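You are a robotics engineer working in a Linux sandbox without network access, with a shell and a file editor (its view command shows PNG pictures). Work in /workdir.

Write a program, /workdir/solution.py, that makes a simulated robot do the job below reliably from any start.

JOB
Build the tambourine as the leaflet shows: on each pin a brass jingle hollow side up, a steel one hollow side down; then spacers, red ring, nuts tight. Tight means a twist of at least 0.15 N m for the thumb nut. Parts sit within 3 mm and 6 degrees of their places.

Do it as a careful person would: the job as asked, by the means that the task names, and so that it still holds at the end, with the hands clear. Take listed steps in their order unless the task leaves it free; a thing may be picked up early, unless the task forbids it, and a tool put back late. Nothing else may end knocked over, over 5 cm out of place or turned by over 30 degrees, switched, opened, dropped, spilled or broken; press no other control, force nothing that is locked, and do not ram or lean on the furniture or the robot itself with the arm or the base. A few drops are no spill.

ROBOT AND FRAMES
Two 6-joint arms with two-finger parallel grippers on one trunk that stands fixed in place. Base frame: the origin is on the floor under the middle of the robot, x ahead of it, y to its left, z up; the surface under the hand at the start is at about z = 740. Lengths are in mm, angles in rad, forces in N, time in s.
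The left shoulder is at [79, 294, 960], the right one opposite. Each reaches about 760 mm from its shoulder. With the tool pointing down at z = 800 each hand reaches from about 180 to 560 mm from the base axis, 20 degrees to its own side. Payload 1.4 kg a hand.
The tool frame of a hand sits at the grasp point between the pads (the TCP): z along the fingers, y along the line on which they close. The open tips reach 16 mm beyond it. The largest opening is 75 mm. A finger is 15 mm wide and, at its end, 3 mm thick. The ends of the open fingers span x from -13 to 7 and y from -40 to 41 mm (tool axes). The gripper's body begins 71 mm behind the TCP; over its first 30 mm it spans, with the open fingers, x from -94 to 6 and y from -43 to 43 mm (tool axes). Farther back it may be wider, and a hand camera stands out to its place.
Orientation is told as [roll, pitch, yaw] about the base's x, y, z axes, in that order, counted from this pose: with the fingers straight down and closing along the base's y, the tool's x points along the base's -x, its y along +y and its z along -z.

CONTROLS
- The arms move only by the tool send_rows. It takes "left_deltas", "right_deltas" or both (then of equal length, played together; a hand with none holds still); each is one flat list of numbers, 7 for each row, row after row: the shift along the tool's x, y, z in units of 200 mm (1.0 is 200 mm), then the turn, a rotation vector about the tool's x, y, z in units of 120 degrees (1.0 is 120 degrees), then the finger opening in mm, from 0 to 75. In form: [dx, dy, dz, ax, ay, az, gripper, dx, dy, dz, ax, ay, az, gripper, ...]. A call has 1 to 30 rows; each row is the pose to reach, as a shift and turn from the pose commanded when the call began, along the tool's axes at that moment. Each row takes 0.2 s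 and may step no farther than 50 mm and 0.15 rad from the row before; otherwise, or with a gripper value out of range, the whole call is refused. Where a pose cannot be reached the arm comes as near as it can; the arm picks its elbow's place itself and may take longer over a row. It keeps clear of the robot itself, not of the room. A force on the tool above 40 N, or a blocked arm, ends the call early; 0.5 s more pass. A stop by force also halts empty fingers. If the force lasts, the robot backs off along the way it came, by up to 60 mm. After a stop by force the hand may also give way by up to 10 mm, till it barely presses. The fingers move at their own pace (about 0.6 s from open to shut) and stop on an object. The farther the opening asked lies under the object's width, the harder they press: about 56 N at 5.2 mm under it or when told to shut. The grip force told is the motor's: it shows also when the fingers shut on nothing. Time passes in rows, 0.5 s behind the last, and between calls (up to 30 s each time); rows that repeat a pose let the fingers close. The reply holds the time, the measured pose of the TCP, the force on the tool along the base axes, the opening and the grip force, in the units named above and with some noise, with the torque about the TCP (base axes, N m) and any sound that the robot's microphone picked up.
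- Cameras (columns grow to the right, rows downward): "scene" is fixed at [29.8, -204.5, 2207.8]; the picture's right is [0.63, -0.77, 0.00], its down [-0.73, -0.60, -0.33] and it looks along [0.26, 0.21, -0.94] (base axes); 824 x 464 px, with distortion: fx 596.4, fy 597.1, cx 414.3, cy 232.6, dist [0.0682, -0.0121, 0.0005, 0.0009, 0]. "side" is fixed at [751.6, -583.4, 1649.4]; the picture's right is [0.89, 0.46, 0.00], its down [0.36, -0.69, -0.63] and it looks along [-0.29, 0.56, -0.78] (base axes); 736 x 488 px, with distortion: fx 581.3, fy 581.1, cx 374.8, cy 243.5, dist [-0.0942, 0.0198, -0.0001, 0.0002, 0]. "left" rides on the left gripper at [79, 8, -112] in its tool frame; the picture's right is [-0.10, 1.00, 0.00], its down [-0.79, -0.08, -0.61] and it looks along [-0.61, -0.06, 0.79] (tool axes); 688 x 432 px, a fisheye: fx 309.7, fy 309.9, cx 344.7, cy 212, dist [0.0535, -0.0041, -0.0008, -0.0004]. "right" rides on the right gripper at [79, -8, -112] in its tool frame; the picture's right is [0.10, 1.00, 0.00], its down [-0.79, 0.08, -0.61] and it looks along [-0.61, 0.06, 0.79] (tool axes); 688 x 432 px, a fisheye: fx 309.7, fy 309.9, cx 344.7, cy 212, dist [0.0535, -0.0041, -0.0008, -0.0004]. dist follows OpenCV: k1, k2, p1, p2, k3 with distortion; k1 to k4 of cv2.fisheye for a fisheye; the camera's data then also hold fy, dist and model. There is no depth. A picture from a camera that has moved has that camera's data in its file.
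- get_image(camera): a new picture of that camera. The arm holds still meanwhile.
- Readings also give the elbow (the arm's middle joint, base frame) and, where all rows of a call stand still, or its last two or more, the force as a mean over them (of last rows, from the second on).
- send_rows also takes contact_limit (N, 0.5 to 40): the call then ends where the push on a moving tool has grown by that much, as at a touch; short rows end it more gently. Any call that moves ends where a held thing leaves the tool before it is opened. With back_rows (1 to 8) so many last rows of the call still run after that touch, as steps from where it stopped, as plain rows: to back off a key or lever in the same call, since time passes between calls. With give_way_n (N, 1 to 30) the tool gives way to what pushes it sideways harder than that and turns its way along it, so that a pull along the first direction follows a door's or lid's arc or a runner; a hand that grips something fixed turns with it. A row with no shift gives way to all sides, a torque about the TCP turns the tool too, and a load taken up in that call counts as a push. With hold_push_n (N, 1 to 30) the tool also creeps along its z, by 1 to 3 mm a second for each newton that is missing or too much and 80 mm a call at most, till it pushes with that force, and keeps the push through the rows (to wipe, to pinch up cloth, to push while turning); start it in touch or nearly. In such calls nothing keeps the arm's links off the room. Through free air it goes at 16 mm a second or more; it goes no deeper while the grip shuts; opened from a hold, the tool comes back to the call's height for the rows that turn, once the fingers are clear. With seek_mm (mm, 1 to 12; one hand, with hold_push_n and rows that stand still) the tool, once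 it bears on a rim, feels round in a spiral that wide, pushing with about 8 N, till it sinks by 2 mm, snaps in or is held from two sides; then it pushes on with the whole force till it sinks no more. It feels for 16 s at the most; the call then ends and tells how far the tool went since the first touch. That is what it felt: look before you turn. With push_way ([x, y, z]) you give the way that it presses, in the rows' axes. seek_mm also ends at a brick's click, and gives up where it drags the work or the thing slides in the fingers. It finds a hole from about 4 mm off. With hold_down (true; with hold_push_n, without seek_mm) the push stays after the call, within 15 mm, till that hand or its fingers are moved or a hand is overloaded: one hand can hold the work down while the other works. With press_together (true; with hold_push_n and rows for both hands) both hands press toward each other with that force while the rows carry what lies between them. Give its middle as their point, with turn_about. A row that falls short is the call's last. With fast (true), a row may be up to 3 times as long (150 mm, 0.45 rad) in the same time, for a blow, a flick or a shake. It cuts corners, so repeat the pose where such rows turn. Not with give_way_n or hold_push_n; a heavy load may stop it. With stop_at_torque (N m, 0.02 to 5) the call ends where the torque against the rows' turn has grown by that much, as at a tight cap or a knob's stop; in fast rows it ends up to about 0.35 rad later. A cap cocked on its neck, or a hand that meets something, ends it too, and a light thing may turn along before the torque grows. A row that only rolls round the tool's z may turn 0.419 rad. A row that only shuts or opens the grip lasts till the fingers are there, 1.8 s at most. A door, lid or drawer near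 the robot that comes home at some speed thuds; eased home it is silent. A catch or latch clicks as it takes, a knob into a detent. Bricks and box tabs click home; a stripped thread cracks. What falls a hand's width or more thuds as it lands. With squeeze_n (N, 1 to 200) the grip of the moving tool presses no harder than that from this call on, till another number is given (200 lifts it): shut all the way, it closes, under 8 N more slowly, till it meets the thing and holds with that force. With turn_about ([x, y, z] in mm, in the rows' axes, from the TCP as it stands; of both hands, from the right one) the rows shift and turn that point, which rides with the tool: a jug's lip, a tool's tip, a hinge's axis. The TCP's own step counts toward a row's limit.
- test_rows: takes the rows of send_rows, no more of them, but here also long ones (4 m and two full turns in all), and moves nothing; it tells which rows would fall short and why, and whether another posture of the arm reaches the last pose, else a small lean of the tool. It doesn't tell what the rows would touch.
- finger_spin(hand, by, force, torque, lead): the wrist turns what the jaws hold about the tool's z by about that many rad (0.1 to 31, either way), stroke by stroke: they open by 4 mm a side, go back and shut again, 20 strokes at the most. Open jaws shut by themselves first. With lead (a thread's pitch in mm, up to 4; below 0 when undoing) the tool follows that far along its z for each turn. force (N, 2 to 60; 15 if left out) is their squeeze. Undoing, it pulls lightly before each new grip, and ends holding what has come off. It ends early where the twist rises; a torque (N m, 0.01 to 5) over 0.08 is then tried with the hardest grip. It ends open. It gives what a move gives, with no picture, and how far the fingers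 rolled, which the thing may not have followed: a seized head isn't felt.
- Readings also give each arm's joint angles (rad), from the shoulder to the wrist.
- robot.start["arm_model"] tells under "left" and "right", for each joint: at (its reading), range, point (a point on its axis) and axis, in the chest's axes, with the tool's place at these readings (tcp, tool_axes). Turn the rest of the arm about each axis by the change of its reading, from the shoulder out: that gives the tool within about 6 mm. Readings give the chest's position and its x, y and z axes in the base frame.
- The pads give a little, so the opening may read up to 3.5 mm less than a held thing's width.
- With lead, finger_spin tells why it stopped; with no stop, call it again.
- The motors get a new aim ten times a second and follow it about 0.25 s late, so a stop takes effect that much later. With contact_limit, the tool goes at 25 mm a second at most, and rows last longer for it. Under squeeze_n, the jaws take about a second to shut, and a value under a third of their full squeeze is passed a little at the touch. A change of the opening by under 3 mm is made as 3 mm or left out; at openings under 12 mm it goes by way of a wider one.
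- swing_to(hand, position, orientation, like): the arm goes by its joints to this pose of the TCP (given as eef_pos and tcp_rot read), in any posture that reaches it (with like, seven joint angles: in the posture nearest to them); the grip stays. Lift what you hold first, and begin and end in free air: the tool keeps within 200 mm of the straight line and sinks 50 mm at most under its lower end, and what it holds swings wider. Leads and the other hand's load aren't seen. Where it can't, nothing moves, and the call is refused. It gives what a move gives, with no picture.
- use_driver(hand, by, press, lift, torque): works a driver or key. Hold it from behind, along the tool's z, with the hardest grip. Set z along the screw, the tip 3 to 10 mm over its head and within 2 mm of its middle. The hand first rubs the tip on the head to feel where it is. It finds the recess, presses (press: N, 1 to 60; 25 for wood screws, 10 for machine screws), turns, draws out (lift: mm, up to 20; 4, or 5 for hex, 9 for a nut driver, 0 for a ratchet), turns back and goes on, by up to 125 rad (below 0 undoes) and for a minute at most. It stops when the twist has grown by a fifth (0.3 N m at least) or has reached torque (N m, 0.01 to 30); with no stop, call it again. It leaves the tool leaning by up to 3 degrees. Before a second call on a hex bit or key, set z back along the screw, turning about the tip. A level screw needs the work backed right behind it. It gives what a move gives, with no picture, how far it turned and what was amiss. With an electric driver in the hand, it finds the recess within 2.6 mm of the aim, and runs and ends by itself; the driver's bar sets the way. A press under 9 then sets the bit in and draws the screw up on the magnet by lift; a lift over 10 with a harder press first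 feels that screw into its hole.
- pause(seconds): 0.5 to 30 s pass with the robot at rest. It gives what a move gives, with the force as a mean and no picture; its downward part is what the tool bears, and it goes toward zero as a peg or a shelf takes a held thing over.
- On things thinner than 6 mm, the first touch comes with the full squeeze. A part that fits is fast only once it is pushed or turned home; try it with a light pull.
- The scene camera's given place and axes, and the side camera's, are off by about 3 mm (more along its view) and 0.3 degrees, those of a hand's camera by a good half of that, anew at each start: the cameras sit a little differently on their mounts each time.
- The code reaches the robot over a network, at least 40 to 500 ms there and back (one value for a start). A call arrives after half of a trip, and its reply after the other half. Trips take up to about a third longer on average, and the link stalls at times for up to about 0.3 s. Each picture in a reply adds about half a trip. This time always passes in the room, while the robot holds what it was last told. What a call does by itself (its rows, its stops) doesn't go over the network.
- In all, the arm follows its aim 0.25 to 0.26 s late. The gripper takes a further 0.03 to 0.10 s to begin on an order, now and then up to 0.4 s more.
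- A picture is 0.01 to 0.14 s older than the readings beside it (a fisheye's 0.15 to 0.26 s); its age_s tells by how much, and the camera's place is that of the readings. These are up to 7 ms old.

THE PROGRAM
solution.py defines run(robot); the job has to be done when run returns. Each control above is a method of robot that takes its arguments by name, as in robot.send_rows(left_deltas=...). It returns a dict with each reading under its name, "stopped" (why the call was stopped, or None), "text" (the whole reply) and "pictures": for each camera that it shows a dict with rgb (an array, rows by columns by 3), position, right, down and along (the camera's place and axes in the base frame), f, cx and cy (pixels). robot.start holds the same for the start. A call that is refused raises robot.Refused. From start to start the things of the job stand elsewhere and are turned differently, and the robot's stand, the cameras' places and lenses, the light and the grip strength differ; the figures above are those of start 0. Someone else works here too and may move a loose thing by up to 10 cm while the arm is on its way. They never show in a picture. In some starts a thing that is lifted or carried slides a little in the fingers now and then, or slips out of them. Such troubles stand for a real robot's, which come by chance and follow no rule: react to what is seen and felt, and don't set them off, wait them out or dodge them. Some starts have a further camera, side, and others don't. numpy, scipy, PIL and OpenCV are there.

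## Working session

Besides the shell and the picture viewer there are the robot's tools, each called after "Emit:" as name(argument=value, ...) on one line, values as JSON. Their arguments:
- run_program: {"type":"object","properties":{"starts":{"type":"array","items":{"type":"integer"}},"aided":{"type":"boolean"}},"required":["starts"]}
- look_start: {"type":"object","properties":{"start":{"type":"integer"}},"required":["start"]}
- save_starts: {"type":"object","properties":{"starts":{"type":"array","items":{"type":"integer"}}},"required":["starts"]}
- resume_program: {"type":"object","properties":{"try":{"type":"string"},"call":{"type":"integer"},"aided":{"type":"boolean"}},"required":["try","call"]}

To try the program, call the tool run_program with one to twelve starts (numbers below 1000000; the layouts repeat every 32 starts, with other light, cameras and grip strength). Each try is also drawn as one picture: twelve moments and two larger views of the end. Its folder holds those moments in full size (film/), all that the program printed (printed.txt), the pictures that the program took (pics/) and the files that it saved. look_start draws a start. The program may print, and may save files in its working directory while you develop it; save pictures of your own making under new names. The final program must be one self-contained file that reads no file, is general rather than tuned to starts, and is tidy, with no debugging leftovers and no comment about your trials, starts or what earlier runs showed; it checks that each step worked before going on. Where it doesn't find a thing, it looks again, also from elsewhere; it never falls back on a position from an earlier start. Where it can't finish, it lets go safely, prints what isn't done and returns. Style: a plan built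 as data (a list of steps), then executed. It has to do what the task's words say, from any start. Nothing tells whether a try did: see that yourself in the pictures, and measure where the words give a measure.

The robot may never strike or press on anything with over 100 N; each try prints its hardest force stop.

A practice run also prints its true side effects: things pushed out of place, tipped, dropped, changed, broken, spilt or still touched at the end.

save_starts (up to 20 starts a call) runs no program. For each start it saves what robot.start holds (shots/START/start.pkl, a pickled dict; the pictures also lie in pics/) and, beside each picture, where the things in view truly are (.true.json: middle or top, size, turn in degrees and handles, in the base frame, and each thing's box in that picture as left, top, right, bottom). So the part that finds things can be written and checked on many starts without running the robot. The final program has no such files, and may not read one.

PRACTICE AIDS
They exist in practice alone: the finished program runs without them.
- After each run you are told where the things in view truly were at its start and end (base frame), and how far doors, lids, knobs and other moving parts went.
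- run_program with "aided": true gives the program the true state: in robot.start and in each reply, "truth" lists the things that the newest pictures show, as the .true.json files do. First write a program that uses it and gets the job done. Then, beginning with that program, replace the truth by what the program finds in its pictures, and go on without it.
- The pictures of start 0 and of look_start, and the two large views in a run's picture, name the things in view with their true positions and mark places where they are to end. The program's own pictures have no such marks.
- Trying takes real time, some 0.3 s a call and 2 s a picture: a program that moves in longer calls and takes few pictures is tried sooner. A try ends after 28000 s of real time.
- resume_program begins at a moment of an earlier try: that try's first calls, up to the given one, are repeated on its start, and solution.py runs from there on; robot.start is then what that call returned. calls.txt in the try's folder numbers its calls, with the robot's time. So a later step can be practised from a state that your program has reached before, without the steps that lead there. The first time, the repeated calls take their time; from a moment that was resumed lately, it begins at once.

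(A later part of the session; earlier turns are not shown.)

```bash
cd /workdir; cat src/10_geometry.py src/15_parts.py src/20_view.py src/25_spot.py
```

```text
import contextlib
import copy
import functools
import itertools
from collections import Counter, namedtuple

import cv2
import numpy as np
from scipy.optimize import least_squares
from scipy.spatial.transform import Rotation

# ---------------------------------------------------------------------------------------- geometry

UP = np.array([0.0, 0.0, 1.0])
FINGERS_DOWN = np.diag([-1.0, 1.0, -1.0])
norm = np.linalg.norm


class Trouble(Exception):
    """A step did not come out as it should."""


def turn(vector):
    """Rotation matrix of a rotation vector."""
    return cv2.Rodrigues(np.asarray(vector, float))[0]


def turn_of(matrix):
    """Rotation vector of a rotation matrix."""
    return Rotation.from_matrix(matrix).as_rotvec()


def attitude(heading, lean):
    """Tool axes with the fingers leaning from straight down toward the heading."""
    return turn(heading * UP) @ turn([0, -lean, 0]) @ FINGERS_DOWN


def ray(angle):
    """Level unit vector(s) at the given angle(s)."""
    angle = np.asarray(angle, float)
    return np.stack([np.cos(angle), np.sin(angle), 0 * angle], -1)


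def bearing(vector):
    return np.arctan2(vector[1], vector[0])


def wrap(angle, period=2 * np.pi):
    return (angle + period / 2) % period - period / 2


def at_height(point, z):
    return np.array([point[0], point[1], z], float)


def gap(a, b):
    """Level distance between two points."""
    return float(np.hypot(a[0] - b[0], a[1] - b[1]))


class Chain:
    """Kinematics of one arm, from the robot's own model of it."""

    USED = [0, 1, 3, 4, 5, 6]
    WEIGHT = np.array([1, 1, 1, 200, 200, 200.0])

    def __init__(self, model, chest):
        self.rest, self.range, points, axes = (
            np.array(model[key], float)[self.USED] for key in ("at", "range", "point", "axis"))
        self.points = points + chest
        self.axes = axes / norm(axes, axis=1)[:, None]
        self.tcp = np.array(model["tcp"]) + chest
        self.tool = Rotation.from_matrix(np.array(model["tool_axes"]).T).as_matrix()

    def frames(self, q):
        """Tool position and axes, and each joint's point and axis."""
        R, t = np.eye(3), np.zeros(3)
        points, axes = np.empty((6, 3)), np.empty((6, 3))
        for i in range(6):
            points[i], axes[i] = R @ self.points[i] + t, R @ self.axes[i]
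            R = R @ turn(self.axes[i] * (q[i] - self.rest[i]))
            t = points[i] - R @ self.points[i]
        return R @ self.tcp + t, R @ self.tool, points, axes

    def pose(self, q):
        return self.frames(q)[:2]

    def load(self, q):
        """Roughly the torque (N m) that the arm's own weight puts on each joint."""
        p, R, points, axes = self.frames(q)
        torque = np.zeros(6)
        for place, joints in ((points[2], 2), (points[3], 3), (p - 120 * R[:, 2], 6)):
            arms = place - points[:joints]
            torque[:joints] += (arms[:, 0] * axes[:joints, 1] - arms[:, 1] * axes[:joints, 0]) / 100
        return torque

    def jacobian(self, q, point=np.zeros(3)):
        """Position and axes at a point that rides with the tool, and their rates per joint."""
        p, R, points, axes = self.frames(q)
        p = p + R @ point
        return p, R, np.vstack([np.cross(axes, p - points).T, axes.T])

    def solve(self, p, R, q, margin=0.0):
        """Joint angles near q for the pose, and the miss that is left (mm)."""
        q, last = np.array(q, float), np.inf
        for count in range(40):
            here, axes, rates = self.jacobian(q)
            error = np.r_[p - here, turn_of(R @ axes.T)] * self.WEIGHT
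            miss = norm(error)
            if miss < 0.01 or (count > 8 and last - miss < 0.002 * miss):
                break
            rates = rates * self.WEIGHT[:, None]
            step = np.linalg.solve(rates.T @ rates + 25 * np.eye(6), rates.T @ error)
            step *= min(1, 0.5 / np.abs(step).max())
            q, last = np.clip(q + step, self.range[:, 0] + margin, self.range[:, 1] - margin), miss
        return q, miss


# ------------------------------------------------------------------------------- the parts (in mm)

TABLE = 740.0
WORKTOP = 165.0, 850.0, 720.0  # nearest and farthest x, and widest y, at which parts are looked for
MIDDLE = np.array([500.0, 50.0, TABLE])
BOARD, BOSS, PEG = 9.0, 18.0, 25.0  # heights of the board on which the jingles are kept, its bosses and pegs
CROSSING = 832.0  # height at which a hand passes over everything
NEAREST_WALL = 630.0  # the wall on the left is at least so far off
RING_OUT, RING_IN, BOLT_CIRCLE = 98.0, 76.0, 87.0
BLACK_HEIGHT, RED_HEIGHT = 12.0, 10.0
BLACK_BEVEL, RED_BEVEL = 1.5, 2.3
STUD_RADIUS, STUD_TOP = 3.0, 47.0
PIN_RADIUS, PIN_TOP = 1.5, 34.7
POST_STEP = 2 * np.pi / 9
STUDS, PINS = (0, 3, 6), (1, 2, 4, 5, 7, 8)
RED_SEAT = 28.0
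JINGLE_HEIGHT = 5.0

# A round part's origin is the middle of the wall that the fingers hold. Its wall is twice `half` high and
# the lower mouth of its hole lies `mouth` above the origin. The origin lies `stored` above the board or mat
# where the part is kept, `fallen` above the bare mat, and `seat` above the table in the tambourine. `tip` is
# the height of the post that it goes on; with its mouth `sink` lower than that, it is on the post.
Part = namedtuple("Part", "radius half mouth stored fallen seat tip sink")
PARTS = {
    "brass jingle": Part(22.5, 0.9, -4.4, 13.1, 4.1, 16.2, PIN_TOP, 4.5),
    "steel jingle": Part(22.5, 0.9, 3.1, 9.9, 0.9, 18.2, PIN_TOP, 3.5),
    "spacer": Part(8.0, 8.0, -8.0, 8.0, 8.0, 20.0, STUD_TOP, 4.5),
    "nut": Part(11.6, 5.0, -9.5, 9.5, 9.5, 47.5, STUD_TOP, 1.9),
}
NUT = PARTS["nut"]
NUT_STARTED = STUD_TOP - NUT.mouth - 3.3  # height of a nut that rests on the start of its thread
# Height above the origin at which a part's hole shows, and the hole's radius.
EYES = {"brass jingle": (-3.7, 2.4), "steel jingle": (4.0, 2.4), "spacer": (7.8, 3.5), "nut": (5.6, 3.3)}
# The cylinders (radius, lowest and highest z) that make up a spacer and a nut.
BODIES = {"spacer": [(7.8, -7.8, 7.8)], "nut": [(11.4, -4.8, 4.8), (7.0, -9.5, 0.0)]}


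# ---------------------------------------------------------------------------------------- pictures

def sample(image, pixels):
    """Interpolated image values at an array (rows, columns, 2) of pixel positions."""
    pixels = pixels.astype(np.float32)
    return cv2.remap(image, pixels[..., 0], pixels[..., 1], cv2.INTER_LINEAR)


class View:
    """A picture with its camera's lens and place."""

    def __init__(self, picture):
        self.image = picture["rgb"].astype(np.float32)
        self.focal = np.array([picture["f"], picture["fy"]])
        self.middle = np.array([picture["cx"], picture["cy"]])
        self.dist = np.array(picture["dist"])
        self.fisheye = picture["model"] == "fisheye"
        self.p = np.array(picture["position"], float)
        self.R = Rotation.from_matrix(np.array([picture[k] for k in ("right", "down", "along")]).T).as_matrix()
        self.free = np.zeros(self.image.shape[:2], np.float32)
        self.free[3:-3, 3:-3] = 1
        if self.fisheye:
            rows, columns = np.indices(self.free.shape)
            self.free[np.hypot(columns - self.middle[0], rows - self.middle[1]) > 335] = 0
        smooth = np.log(cv2.GaussianBlur(self.image, (0, 0), 0.8) + 6)
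        green = smooth[..., 1] - smooth[..., 0]
        greens = green[(green > 0.17) & (self.free > 0)]
        self.matness = green / (np.median(greens) if greens.size > 500 else 0.35)

    def colours(self):
        return colours(self)

    def slopes(self):
        colour = np.log(cv2.GaussianBlur(self.image, (0, 0), 0.8) + 30)
        return [cv2.Sobel(colour, -1, *order) / 8 for order in ((1, 0), (0, 1))]

    def pixels(self, points):
        """Where points of the base frame lie in the picture."""
        X, k = (points - self.p) @ self.R, self.dist
        if self.fisheye:
            r = np.hypot(X[..., 0], X[..., 1]) + 1e-9
            t = np.minimum(np.arctan2(r, X[..., 2]), 1.8)
            scale = t * np.polyval([*k[3::-1], 1], t * t) / r
            return X[..., :2] * scale[..., None] * self.focal + self.middle
        x, y = X[..., 0] / X[..., 2], X[..., 1] / X[..., 2]
        r2 = np.minimum(x * x + y * y, 1.5)
        scale = np.polyval([k[4], k[1], k[0], 1], r2)
        return np.stack([x * scale + 2 * k[2] * x * y + k[3] * (r2 + 2 * x * x),
                         y * scale + 2 * k[3] * x * y + k[2] * (r2 + 2 * y * y)], -1) * self.focal + self.middle

    def told_in(self, frame):
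        """The same picture with its camera's place told in another frame (position, axes)."""
        view = copy.copy(self)
        view.p, view.R = frame[1].T @ (self.p - frame[0]), frame[1].T @ self.R
        return view

    def cover(self, mask, corners, margin):
        """Blank out in the mask what a convex body with these corners hides."""
        pairs = (corners[:, None] + corners[None]) / 2
        hull = cv2.convexHull(np.round(self.pixels(pairs.reshape(-1, 3))).astype(np.int32))
        cv2.fillConvexPoly(mask, hull, 0)
        cv2.polylines(mask, [hull], True, 0, 2 * margin + 1)


def gripper_bodies(opening):
    """Corners (tool frame) of the convex parts of the gripper: two fingers and the rail."""
    half = opening / 2
    finger = np.array([[x, half + y, z] for x, y, z in (
        (7, 0, 17), (7, 3, 17), (-5, 0, 17), (-5, 3, 17), (8, 0, -62), (8, 25, -62), (8, 22, -48),
        (-72, 0, -62), (-72, 25, -62))], float)
    wide = max(half + 25, 45)
    rail = np.array([[x, y, z] for x in (-94, 8) for y in (-wide, wide) for z in (-65, -100)], float)
    return [finger, finger * [1, -1, 1], rail]


def plan_view(view, layer, centre, z, half, step):
    """A layer of the picture drawn onto the level plane z: values, their visibility, and the points."""
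    grid = np.arange(-half, half + 1e-6, step)
    points = np.stack(np.broadcast_arrays(centre[0] + grid[:, None], centre[1] + grid[None], z), -1)
    pixels = view.pixels(points)
    return sample(layer, pixels), sample(view.free, pixels), points


def radii(half, step):
    grid = np.arange(-half, half + 1e-6, step)
    return np.hypot(grid[:, None], grid[None])


# ------------------------------------------------------------------------- spotting things roughly

def ramp(value, none, full):
    return np.clip((value - none) / (full - none), 0, 1).astype(np.float32)


def colours(view):
    """How much each pixel looks like each material, from 0 to 1."""
    smooth = np.log(cv2.GaussianBlur(view.image, (0, 0), 0.6) + 6)
    yellow, level, matness = smooth[..., 1] - smooth[..., 2], smooth[..., 1], view.matness
    mat = ramp(matness, 0.4, 0.7) * ramp(matness, 2.2, 1.6)
    wide = max(view.image.shape) / 30
    level = level - cv2.GaussianBlur(level * mat + 1e-3 * np.median(level), (0, 0), wide) / cv2.GaussianBlur(
        mat + 1e-3, (0, 0), wide)
    plain = ramp(matness, 0.75, 0.45) * ramp(matness, -0.7, -0.35) * ramp(yellow, 0.45, 0.3)
    red = ramp(matness, -1.0, -2.0) * ramp(yellow, 1.0, 0.7)
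    brass = ramp(yellow, 0.65, 0.95) * ramp(matness, 0.3, 0)
    wood = ramp(matness, 0.1, -0.25) * ramp(yellow, 0.25, 0.38) * (1 - brass) * (1 - red)
    return {"mat": mat, "red": red, "brass": brass, "ground": np.maximum(mat, wood),
            "dark": ramp(level, -0.5, -0.85) * (1 - red) * (1 - brass), "pale": plain * ramp(level, -0.75, -0.45),
            "dull": np.maximum(plain * ramp(level, 0.1, -0.3), ramp(level, -0.7, -1.0) * (1 - red) * (1 - brass))}


# kind: height seen, its colour and radii, the colour and radii of its surroundings
LOOKS = {
    "pin ring": (8, "dull", (79, 95), "mat", (50, 70)),
    "red ring": (8, "red", (79, 95), "mat", (50, 70)),
    "brass jingle": (21, "brass", (5, 19), "ground", (29, 39)),
    "steel jingle": (21, "pale", (5, 19), "ground", (29, 39)),
    "spacer": (9, "pale", (0, 7), "mat", (17, 25)),
    "nut": (11, "dark", (0, 9), "mat", (20, 28)),
}


def on_worktop(points):
    return (points[..., 0] > WORKTOP[0]) & (points[..., 0] < WORKTOP[1]) & (np.abs(points[..., 1]) < WORKTOP[2])


def spot(view, kind, centre, reach, least=0.4):
    """Places within reach of the centre where the picture shows such a thing, the likeliest first."""
    height, colour, core, ground, around = LOOKS[kind]
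    step = 4.0 if "ring" in kind else 2.0
    size = np.ceil(max(core[1], around[1]) / step) * step
    layers = np.dstack([view.colours[colour], view.colours[ground]])
    layers, free, points = plan_view(view, layers, centre, TABLE + height, reach + size, step)
    score, r = 1.0, radii(size, step)
    for index, (inner, outer) in enumerate((core, around)):
        kernel = (r >= inner) & (r <= outer)
        kernel = (kernel / kernel.sum()).astype(np.float32)
        seen = cv2.filter2D(free, -1, kernel, borderType=cv2.BORDER_CONSTANT)
        share = cv2.filter2D(layers[..., index] * free, -1, kernel, borderType=cv2.BORDER_CONSTANT) / np.maximum(
            seen, 0.25 if "ring" in kind else 0.6)
        score = score * (share if index == 0 else np.clip(share, 0, 1) ** (4 if ground == "mat" else 2))
    score = cv2.GaussianBlur(score * (norm(points[..., :2] - centre[:2], axis=2) < reach), (0, 0), 1)
    score *= on_worktop(points)
    places = []
    while score.max() > least:
        best = points[np.unravel_index(score.argmax(), score.shape)]
        near = norm(points - best, axis=2)
        weights = np.clip(score - 0.7 * score.max(), 0, None) * (near < 10)
        places.append((at_height((points * weights[..., None]).sum((0, 1)) / weights.sum(), TABLE), score.max()))
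        score[near < 1.2 * core[1] + 10] = 0
    return places


def spot_fallen(views, kind, known):
    """Places where the pictures show a patch of such a part's colour outside the known discs (place, radius)."""
    height, colour, (_, radius) = LOOKS[kind][:3]
    r, total, weight = radii(radius + 20, 2.0), 0, 1e-3
    kernels = [(mask / mask.sum()).astype(np.float32) for mask in (r <= radius, np.abs(r - radius - 14) <= 5)]
    for view in views:
        layer, free, points = plan_view(view, view.colours[colour], MIDDLE, TABLE + 0.7 * height, 680, 2.0)
        for place, size in known:
            free[norm(points[..., :2] - place[:2], axis=2) < size] = 0
        seen = [cv2.filter2D(free, -1, kernel) for kernel in kernels]
        core, around = (cv2.filter2D(layer * free, -1, kernel) / np.maximum(share, 0.6)
                        for kernel, share in zip(kernels, seen))
        total, weight = total + (core - 1.5 * around) * seen[0], weight + seen[0]
    score, places = total / weight * on_worktop(points), []
    while score.max() > 0.2 and len(places) < 12:
        places.append((at_height(points[np.unravel_index(score.argmax(), score.shape)], TABLE), score.max()))
        score[norm(points[..., :2] - places[-1][0][:2], axis=2) < 40] = 0
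    return places
```

```bash
cd /workdir; cat src/30_fit.py src/35_fallen.py
```

```text
# ------------------------------------------------------------------------ fitting outlines to edges

class Pose:
    """Place and axes of a part (origin on its axis, z along it), and how well a picture bears it out."""

    def __init__(self, t, R=np.eye(3), share=0.0, count=0, weight=None):
        self.t, self.R = np.array(t, float), R
        self.share, self.count, self.weight = share, count, weight

    def place(self, points):
        return points @ self.R.T + self.t

    def post(self, index, z):
        """Point at height z on one of the nine posts or holes of a ring."""
        return self.place(BOLT_CIRCLE * ray(index * POST_STEP) + z * UP)

    @property
    def yaw(self):
        return bearing(self.R[:, 0])


def wall_outline(eye, radius, low, high, bevel, facing=1, count=120):
    """Outline of a round wall with rounded edges, seen from the eye: points, tangents, outward directions, weights.

    Where the wall itself is in view its foot bounds it. A wall that mirrors the mat shows no foot
    (low is None): there the top edge serves, for the rough fit alone.
    """
    out = ray(np.arange(count) * 2 * np.pi / count)
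    along = np.cross(UP, out)
    outward = facing * np.cross(along, eye - radius * out - high * UP)
    outward /= norm(outward, axis=1)[:, None]
    top = outward[:, 2] > 0
    heights = np.where(top, high - bevel, high - bevel if low is None else low + bevel)
    points = (radius - facing * bevel) * out + heights[:, None] * UP + bevel * outward
    return points, along, outward, np.where(top, 1.0, 0.0 if low is None else 0.3)


def join(*outlines):
    return tuple(np.concatenate(column) for column in zip(*outlines))


def ring_outline(low=None, top=BLACK_HEIGHT, bevel=BLACK_BEVEL, hidden=()):
    """Outline of a ring, less what lies behind the level discs (middle, radius) in `hidden`."""
    def outline(eye):
        edges = join(wall_outline(eye, RING_OUT, low, top, bevel, 1, 240),
                     wall_outline(eye, RING_IN, low, top, bevel, -1, 190))
        points, shown = edges[0], np.ones(len(edges[0]), bool)
        for middle, radius in hidden:
            passing = points + (eye - points) * ((middle[2] - points[:, 2]) / (eye[2] - points[:, 2]))[:, None]
            shown &= norm(passing - middle, axis=1) > radius
        return tuple(column[shown] for column in edges)

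    return outline


RED_OUTLINE = ring_outline(0.0, RED_HEIGHT, RED_BEVEL)


def black_edge(inside, outside, inside_matness, outside_matness):
    return (outside_matness > 0.55) & (inside_matness < 0.7 * outside_matness) & (inside_matness > -0.6)


def red_edge(inside, outside, inside_matness, outside_matness):
    return (inside_matness < -1.2) & (outside_matness > 0.4 * inside_matness)


def find_edges(view, points, along, outward, reach, test):
    """Search across the outline, reach pixels each way, for the edge that passes the colour test."""
    start = view.pixels(points)
    tangent = view.pixels(points + 0.5 * along) - start
    tangent /= norm(tangent, axis=1)[:, None] + 1e-9
    normal = tangent[:, ::-1] * [1, -1]
    normal *= np.sign((normal * (view.pixels(points + 0.5 * outward) - start)).sum(1))[:, None]
    offsets = np.arange(-reach - 3, reach + 3.01, 0.5)
    line = start[:, None] + normal[:, None] * offsets[:, None]
    colour = sum(sample(view.image, line + k * tangent[:, None]) for k in (-1, 0, 1)) / 3
    matness, free = sample(view.matness, line), sample(view.free, line) > 0.99
    x = np.arange(-5, 6) / 2
    slope = (x * np.exp(-x * x / 1.5)).astype(np.float32)
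    change = cv2.filter2D(colour, -1, slope[None] / slope[slope > 0].sum())
    if test is steel_edge:  # steel mirrors light and dark, so only the change of hue tells its edge
        change = 2 * (change - change.mean(2, keepdims=True))
    strength = norm(change, axis=2)
    inside, outside = np.s_[:, 1:-11], np.s_[:, 11:-1]
    middle, before, after = strength[:, 6:-6], strength[:, 5:-7], strength[:, 7:-5]
    seen = free[inside] & free[outside]
    good = seen & (middle >= before) & (middle >= after) & (middle > 8) & test(
        colour[inside], colour[outside], matness[inside], matness[outside])
    score = good * middle / (1 + (offsets[6:-6] / (reach + 1)) ** 2)
    best = np.arange(len(start)), score.argmax(1)
    shift = offsets[6:-6][best[1]] + 0.25 * (before[best] - after[best]) / np.minimum(
        before[best] - 2 * middle[best] + after[best], -1e-6)
    return start + normal * shift[:, None], normal, good[best], seen[:, seen.shape[1] // 2]


def adjust(view, points, pixels, normals, weights, pose, prior, spread, scale):
    """Move the pose so that its points lie on the measured edges, held to the prior by its spread."""
    R, t = pose.R, pose.t
    for _ in range(5):
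        arms = points @ R.T
        here = view.pixels(arms + t)
        misses = ((here - pixels) * normals).sum(1)
        rates = np.stack([((view.pixels(arms + t + 0.1 * e) - here) * normals).sum(1) / 0.1
                          for e in np.eye(3)], 1)
        rates = np.hstack([np.cross(arms, rates), rates])
        w = weights / (1 + (misses / scale) ** 2) / (2 * scale) ** 2
        weight = rates.T @ (rates * w[:, None])
        away = np.r_[turn_of(R @ prior.R.T), t - prior.t]
        step = -np.linalg.solve(weight + np.diag(spread ** -2.0), rates.T @ (w * misses) + away / spread ** 2)
        R, t = turn(step[:3]) @ R, t + step[3:]
    return Pose(t, R, weight=weight), misses


def fit(view, outline, test, prior, spread, reaches, start=None, extra=None, fixed=()):
    """Fit a part's outline to the picture with narrowing searches. spread: three in rad, three in mm."""
    pose, spread = start or prior, np.array(spread, float)
    for reach in reaches:
        points, along, outward, weights = outline((view.p - pose.t) @ pose.R)
        pixels, normals, found, seen = find_edges(
            view, pose.place(points), along @ pose.R.T, outward @ pose.R.T, reach, test)
        if found.sum() + 3 * len(fixed) < 6:
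            return Pose(prior.t, prior.R)
        marks = points[found], pixels[found], normals[found], np.maximum(weights[found], 0.3 * (reach > 5))
        marks = join(marks, *fixed, *(extra(view, pose) if extra and reach < 3 else ()))
        pose, misses = adjust(view, *marks, pose, prior, spread, max(0.35, reach / 5))
    close = np.abs(misses[:found.sum()]) < 1.0
    pose.count = int((close & (weights[found] > 0)).sum())
    pose.share = (weights[found] * close).sum() / max(weights[seen | found].sum(), 1)
    return pose


def post_profile(view, pose, index, reach, bare=14.0):
    """How well a post of the pin ring shows at sideways offsets (mm) from its expected place."""
    radius, heights = (STUD_RADIUS, np.linspace(37, 45, 9)) if index in STUDS else (
        PIN_RADIUS, np.arange(bare, 31.1))
    axis = np.array([pose.post(index, z) for z in heights])
    side = np.cross(pose.R[:, 2], axis[0] - view.p)
    side /= norm(side)
    offsets = np.arange(-reach - 5, reach + 5.01, 0.125)
    line = view.pixels(axis[:, None] + side * offsets[:, None])
    rows = sample(view.free, line).min(1) > 0.99
    if rows.sum() < 7 or norm(line[0, 0] - line[-1, 0]) < 0.3 * np.ptp(heights):
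        return None
    x = np.arange(-8, 9) / 8
    slope = (x * np.exp(-x * x / 0.18)).astype(np.float32)
    edges = np.sqrt(norm(cv2.filter2D(sample(view.image, line[rows]), -1, slope[None]), axis=2)).mean(0)
    n = round(8 * radius)
    score = np.roll(edges, n) + np.roll(edges, -n) - 0.7 * (np.roll(edges, n + 8) + np.roll(edges, -n - 8))
    return offsets[40:-40], score[40:-40], heights[rows].mean(), side


def post_marks(view, pose, posts=range(9), bare=14.0):
    """The posts' sideways places in the picture, as marks for the fit."""
    marks = []
    for index in posts:
        profile = post_profile(view, pose, index, 1.8, bare)
        if profile and 0 < profile[1].argmax() < len(profile[0]) - 1 and profile[1].max() > 4:
            offsets, score, z, side = profile
            point = pose.post(index, z) + side * offsets[score.argmax()]
            pixel = view.pixels(point)
            upward = view.pixels(point + pose.R[:, 2]) - pixel
            marks.append(([BOLT_CIRCLE * ray(index * POST_STEP) + z * UP], [pixel],
                          [upward[::-1] * [1, -1] / norm(upward)], [4.0]))
    return marks


def turn_to_posts(view, pose, posts=range(9), bare=14.0):
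    """The pose turned about its axis till its posts lie on those in the picture, and how well they show."""
    best, fine = (0.0, 0.0), np.radians(np.arange(-5, 5.01, 0.2))
    for coarse in np.radians(np.arange(-60, 60, 10)):
        trial, total = Pose(pose.t, pose.R @ turn(coarse * UP)), 0 * fine
        for index in posts:
            profile = post_profile(view, trial, index, 8, bare)
            if profile:
                offsets, score, _, side = profile
                shifts = BOLT_CIRCLE * fine * (trial.R @ ray(index * POST_STEP + np.pi / 2) @ side)
                total += np.interp(shifts, offsets, score) * (1.5 if index in STUDS else 1)
        best = max(best, (total.max(), coarse + fine[total.argmax()]))
    return Pose(pose.t, pose.R @ turn(best[1] * UP)), best[0]


def hole_patch(view, pose, index, top):
    """How dark the red ring's face is round one of its holes, and the points of that patch."""
    grid = np.arange(-6.5, 6.6, 0.5)
    local = np.stack(np.broadcast_arrays(grid[:, None], grid[None], 0), -1)
    points = pose.post(index, top) + local @ pose.R.T
    pixels, r = view.pixels(points), norm(local, axis=2)
    if sample(view.free, pixels).min() < 0.99:
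        return None
    colour = sample(view.image, pixels)
    red = colour[..., 0] - colour[..., 1]
    face = np.median(red[r > 5.5])
    return (np.clip(1 - red / face, 0, 1) * (r < 6.5), points) if face > 15 else None


def hole_marks(view, pose, holes=range(9), top=RED_HEIGHT):
    """The middles of the red ring's holes in the picture, as marks for the fit."""
    marks = []
    for index in holes:
        patch = hole_patch(view, pose, index, top)
        weights = np.clip(patch[0] - 0.35, 0, 0.3) if patch else np.zeros(1)
        if weights.sum() > 8:
            pixel = view.pixels((patch[1] * weights[..., None]).sum((0, 1)) / weights.sum())
            marks.append(([BOLT_CIRCLE * ray(index * POST_STEP) + top * UP] * 2, [pixel] * 2, np.eye(2), [4.0] * 2))
    return marks


def turn_to_holes(view, pose, top=RED_HEIGHT, holes=range(9)):
    """The red ring's pose turned, by half a step at most, till its holes lie on those in the picture."""
    angles = np.arange(720) * np.pi / 360
    pixels = view.pixels(pose.place(np.array([r * ray(angles) + top * UP for r in (85.5, 86.2, 87, 87.8, 88.5)])))
    colour = sample(view.image, pixels).mean(0)
    red = colour[:, 0] - colour[:, 1]
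    face = np.minimum(np.roll(red, 8), np.roll(red, -8))
    dark = (1 - red / np.maximum(face, 10)).clip(0, 1) * (face > 15)
    dark *= np.min([np.roll(sample(view.free, pixels).min(0), shift) for shift in (-8, 0, 8)], axis=0) > 0.99
    folded = np.roll(dark, 40).reshape(9, 80)[list(holes)].sum(0)
    phase = (np.convolve(folded, [1, 2, 3, 2, 1], "same").argmax() - 40) * np.pi / 360
    return Pose(pose.t, pose.R @ turn(phase * UP))


def turn_to_wide_holes(view, pose):
    """The red ring's pose turned till its wide holes lie on those in the picture, and how surely they do."""
    pose = turn_to_holes(view, pose)
    patches = {index: hole_patch(view, pose, index, RED_HEIGHT) for index in range(9)}
    areas = {index: (patch[0] > 0.5).sum() / 4 for index, patch in patches.items() if patch}
    excess = np.zeros(3)
    for index, area in areas.items():
        excess[index % 3] += area - np.mean([areas[k % 9] for k in (index - 1, index + 1) if k % 9 in areas] or [area])
    say("holes", np.round(list(areas.values())), list(areas), excess)  # DEV
    return Pose(pose.t, pose.R @ turn(excess.argmax() * POST_STEP * UP)), (excess.max() - np.median(excess)) / 20


def coverage(view, colour, pose, inner, outer):
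    """How much of a level annulus round the pose shows this colour, as far as the picture shows it."""
    pixels = view.pixels(pose.place(np.linspace(inner, outer, 8)[:, None, None] * ray(np.arange(48) * np.pi / 24)))
    free = sample(view.free, pixels)
    return (sample(view.colours[colour], pixels) * free).sum() / free.sum() if free.mean() > 0.4 else np.nan


def turn_to_nuts(view, pose, studs, yaw):
    """The pose turned, from about this yaw, till the nuts on these studs lie on those in the picture; how surely."""
    turns = np.radians(np.arange(-180, 180))
    pose = Pose(pose.t, pose.R @ turn((yaw - pose.yaw) * UP))
    dark = np.nan_to_num([coverage(view, "dark", Pose(pose.place(BOLT_CIRCLE * ray(angle) + (STUD_TOP + 3) * UP)), 2, 13)
                          for angle in turns])
    score = sum(np.roll(dark, -40 * index) for index in studs)
    best = (score - 0.1 * np.abs(turns)).argmax()
    return Pose(pose.t, pose.R @ turn(turns[best] * UP)), 3 * (score[best] - np.percentile(score, 75))


def bead_outline(eye):
    """Where a steel jingle's rounded rim stops showing as steel: on the near side it mirrors the ground."""
    out = ray(np.arange(120) * np.pi / 60)
    points, along = (PARTS["steel jingle"].radius - 1) * out, np.cross(UP, out)
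    sight = (eye - points) / norm(eye - points, axis=1)[:, None]
    outward = np.cross(along, sight)
    outward /= norm(outward, axis=1)[:, None]
    return points + outward * (0.8 - 0.45 * (out * sight).sum(1))[:, None], along, outward, np.ones(len(out))


def part_outline(kind):
    """Outline of a small round part: the edges of its wall, and the wall's flanks where it is tall."""
    radius, half = PARTS[kind][:2]
    radius, half, bevel = (radius, half, 0.0) if "jingle" in kind else (radius - 0.1, half - 0.1, 1.1)

    def from_above(eye):
        if kind == "steel jingle":
            return bead_outline(eye)
        points, along, outward, _ = wall_outline(eye, radius, -half, half, bevel, 1, int(40 + 3.5 * radius))
        edges = points, along, outward, np.ones(len(points))
        if "jingle" in kind or norm(eye[:2]) < 3 * radius:
            return edges
        out = np.repeat(ray(bearing(eye) + np.arccos(radius / norm(eye[:2])) * np.array([1, -1])), 6, axis=0)
        heights = np.tile(np.linspace(-0.7, 0.7, 6), 2)[:, None] * half
        return join(edges, (radius * out + heights * UP, 0 * out + UP, out, np.ones(12)))

    def outline(eye):
        mirror = np.array([1, 1, np.copysign(1, eye[2])])
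        *lines, weights = from_above(eye * mirror)
        return *(line * mirror for line in lines), weights

    return outline


def eye_marks(view, pose, height, radius, reach=2.0):
    """The middle of a small part's hole in the picture, as a mark for the fit."""
    step, size = 0.25, np.ceil(radius + 1.4)
    grid = np.arange(-reach - size, reach + size + 1e-6, step)
    points = pose.place(np.stack(np.broadcast_arrays(grid[:, None], grid[None], height), -1))
    pixels = view.pixels(points)
    colour, r = np.log(sample(view.image, pixels) + 20), radii(size, step)
    inner, outer = (r < radius - 0.3), (r > radius + 0.3) & (r < size)
    kernel = (inner / inner.sum() - outer / outer.sum()).astype(np.float32)
    n = round(size / step)
    score = norm(cv2.filter2D(colour, -1, kernel), axis=2)[n:-n, n:-n]
    weights = np.clip(score - 0.8 * score.max(), 0, None)
    if score.max() < 0.15 or weights[1:-1, 1:-1].sum() < 0.97 * weights.sum():
        return []
    pixel = view.pixels((points[n:-n, n:-n] * weights[..., None]).sum((0, 1)) / weights.sum())
    return [([height * UP] * 2, [pixel] * 2, np.eye(2), [10.0] * 2)]


def yellowness(colour):
    return np.log((colour[..., 1] + 6) / (colour[..., 2] + 6))


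def brass_edge(inside, outside, inside_matness, outside_matness):
    return (yellowness(inside) > 0.3) & (yellowness(inside) > yellowness(outside) + 0.12) & (inside_matness < 0.5)


def steel_edge(inside, outside, inside_matness, outside_matness):
    plain = (yellowness(inside) < 0.45) & (inside_matness > -0.6) & (inside_matness < 0.8)
    return plain & (np.ptp(outside, axis=-1) > np.ptp(inside, axis=-1) + 6)


def spacer_edge(inside, outside, inside_matness, outside_matness):
    return ((inside[..., 0] > 1.1 * outside[..., 0]) | (outside_matness < 0.3)
            | (outside_matness > inside_matness + 0.25)) & (np.abs(inside_matness) < 1.0)


def nut_edge(inside, outside, inside_matness, outside_matness):
    return inside.max(-1) < 0.65 * outside.max(-1)


EDGES = {"brass jingle": brass_edge, "steel jingle": steel_edge, "spacer": spacer_edge, "nut": nut_edge}


def see_part(view, kind, prior, spread, reaches):
    return fit(view, part_outline(kind), EDGES[kind], prior, spread, reaches)


# ---------------------------------------------------------------------- telling how a fallen part lies

def tilted(axis):
    """Axes whose z lies along this axis, reached by the shortest turn from upright."""
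    across = np.cross(UP, axis) + [1e-9, 0, 0]
    return turn(across / norm(across) * np.arctan2(norm(across), axis[2]))


def on_sight_line(view, point, z):
    """The point at height z that lies behind or before this one in the picture."""
    return view.p + (point - view.p) * (z - view.p[2]) / (point[2] - view.p[2])


def holeness(view, radius):
    """How much each pixel looks like the middle of a hole with this radius (pixels)."""
    colour, contrast = np.log(cv2.GaussianBlur(view.image, (0, 0), 0.3 * radius) + 20), 0.8
    for step in np.round(1.7 * radius * ray(np.arange(8) * np.pi / 4)[:, :2]).astype(int):
        change = np.roll(colour, step, (0, 1)) - colour
        contrast = np.minimum(contrast, np.maximum(change[..., 0], np.minimum(2 * np.ptp(change, axis=2), 0.2)))
    return (np.sqrt(contrast) * view.free).astype(np.float32)


def small_holes(views, radius, place, reach, count):
    """Holes near a place that all the pictures show, the clearest first; each as a point for every picture."""
    maps = [holeness(view, radius * view.focal[0] / norm(place - view.p)) for view in views]
    grid = np.arange(-reach, reach + 1, 1.5)
    points = place + np.stack(np.meshgrid(grid, grid, np.arange(0, 44, 2.0)), -1).reshape(len(grid), -1, 3)
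    score = sum(sample(cv2.GaussianBlur(cv2.dilate(layer, np.ones((5, 5))), (0, 0), 1.5), view.pixels(points))
                for view, layer in zip(views, maps))
    sight = np.mean([(place - view.p) / norm(place - view.p) for view in views], axis=0)
    patch = np.stack(np.meshgrid(*[np.arange(-2.4, 2.5, 0.3)] * 2, [0]), -1).reshape(1, -1, 3)
    for _ in range(count):
        hole = points[np.unravel_index(score.argmax(), score.shape)]
        score[norm(np.cross(points - hole, sight), axis=2) < 10] = 0
        clear = [sample(layer, view.pixels(hole + patch))[0] for view, layer in zip(views, maps)]
        yield [hole + np.average(patch[0], 0, np.clip(one - 0.85 * one.max(), 1e-9, None)) for one in clear]


def rim_support(view, centres, axes, radius):
    """How well the picture shows edges along circles with these middles and axes."""
    first = np.cross(axes, [0, 1, 0])
    first /= norm(first, axis=1)[:, None]
    angles = np.arange(48)[:, None] * np.pi / 24
    pixels = view.pixels(centres[:, None] + radius * (
        np.cos(angles) * first[:, None] + np.sin(angles) * np.cross(axes, first)[:, None]))
    along = np.roll(pixels, 1, 1) - np.roll(pixels, -1, 1)
    along /= norm(along, axis=2)[..., None]
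    right, down = (sample(slope, pixels) for slope in view.slopes)
    across = (norm(right * along[..., 1:] - down * along[..., :1], axis=2)
              - norm(right * along[..., :1] + down * along[..., 1:], axis=2))
    free = sample(view.free, pixels)
    return (np.tanh(np.maximum(across, 0) / 0.12) * free).sum(1) / np.maximum(free.sum(1), 30)


def jingle_round(views, kind, holes, step):
    """The pose of the jingle that has its hole there: of all tilts and heights, those that its rim bears out."""
    leans = np.stack(np.meshgrid(*[np.arange(-0.7, 0.71, step)] * 2), -1).reshape(-1, 2)
    leans = leans[norm(leans, axis=1) < 0.72]
    axes = np.c_[leans, np.sqrt(1 - (leans ** 2).sum(1))]
    axes, radius, best = np.vstack([axes, -axes]), PARTS[kind].radius, Pose(holes[0])
    for z in np.arange(max(TABLE - 2, holes[0][2] - 10), holes[0][2] + 11, 40 * step):
        centres = [on_sight_line(view, hole, z) - EYES[kind][0] * axes for view, hole in zip(views, holes)]
        support = np.mean([0.7 * rim_support(view, middles, axes, radius)
                           + 0.3 * rim_support(view, middles, axes, radius - 2)
                           for view, middles in zip(views, centres)], axis=0)
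        if support.max() > best.share:
            best = Pose(np.mean(centres, axis=0)[support.argmax()], tilted(axes[support.argmax()]), support.max())
    return best


def in_all(views, kind, pose, spread, reaches):
    """A part's pose fitted to each of several pictures, and averaged."""
    fits = [see_part(view, kind, pose, spread, reaches) for view in views]
    shares = np.array([one.share for one in fits]) + 1e-3
    axis = np.average([one.R[:, 2] for one in fits], 0, shares ** 2)
    return Pose(np.average([one.t for one in fits], 0, shares ** 2), tilted(axis), shares.mean())


def fallen_jingle(views, kind, place, others):
    """The pose of a jingle that lies anyhow near a place and is none of the others, or None."""
    options = []
    for holes in small_holes(views, EYES[kind][1], place, 70, 10):
        brass = any(coverage(view, "brass", Pose(hole), 5, 14) > 0.3 for view, hole in zip(views, holes))
        if brass == (kind == "brass jingle"):
            pose = jingle_round(views, kind, holes, 0.1)
            known = any(gap(pose.t, other) < 12 for other in others)
            options.append((pose.share - gap(pose.t, place) / 400 - 0.4 * known, len(options), holes))
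    if not options or max(options)[0] < 0.3:
        return None
    pose = jingle_round(views, kind, max(options)[2], 0.05)
    fitted = in_all(views, kind, pose, [0.02, 0.02, 0.02, 4, 4, 4], (4, 3, 2, 2))
    return fitted if fitted.share > 0.6 else pose


def silhouette_match(view, kind, pose):
    """How much of the part's colour its silhouette covers, less what else, and where near the pose it does best."""
    rim = ray(np.arange(24) * np.pi / 12)
    middle, size, reach = np.round(view.pixels(pose.t)).astype(int), 44, 24
    shape = np.zeros((2 * size + 1, 2 * size + 1), np.float32)
    for radius, low, high in BODIES[kind]:
        corners = view.pixels(pose.place(np.vstack([radius * rim + low * UP, radius * rim + high * UP])))
        hull = cv2.convexHull(np.round(16 * (corners - middle + size)).astype(np.int32))
        cv2.fillConvexPoly(shape, hull, 1, shift=4)
    evidence = (2 * view.colours[LOOKS[kind][1]] - 1) * view.free
    patch = cv2.getRectSubPix(evidence.astype(np.float32), (2 * (size + reach) + 1,) * 2, middle.tolist())
    _, score, _, best = cv2.minMaxLoc(cv2.matchTemplate(patch, shape, cv2.TM_CCORR))
    rates = np.array([view.pixels(pose.t + step) - view.pixels(pose.t) for step in np.eye(3)[:2]]).T
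    area = np.pi * (PARTS[kind].radius * view.focal[0] / norm(pose.t - view.p)) ** 2
    return score / area, pose.t + [*np.linalg.solve(rates, np.subtract(best, reach)), 0]


def fallen_block(views, kind, place):
    """The pose of a spacer or nut that lies anyhow on the mat near a place."""
    part, options = PARTS[kind], []
    ways = [(UP, part.fallen), (-UP, part.half)] + [(axis, part.radius) for axis in ray(np.arange(36) * np.pi / 18)]
    for axis, height in ways:
        scores, places = zip(*(silhouette_match(view, kind, Pose(place + height * UP, tilted(axis))) for view in views))
        options.append(Pose(np.median(places, axis=0), tilted(axis), np.mean(scores)))
    say("  block", np.array([options[0].share, options[1].share, max(o.share for o in options[2:])]) * 100)  # DEV
    return max(options, key=lambda pose: pose.share)
```

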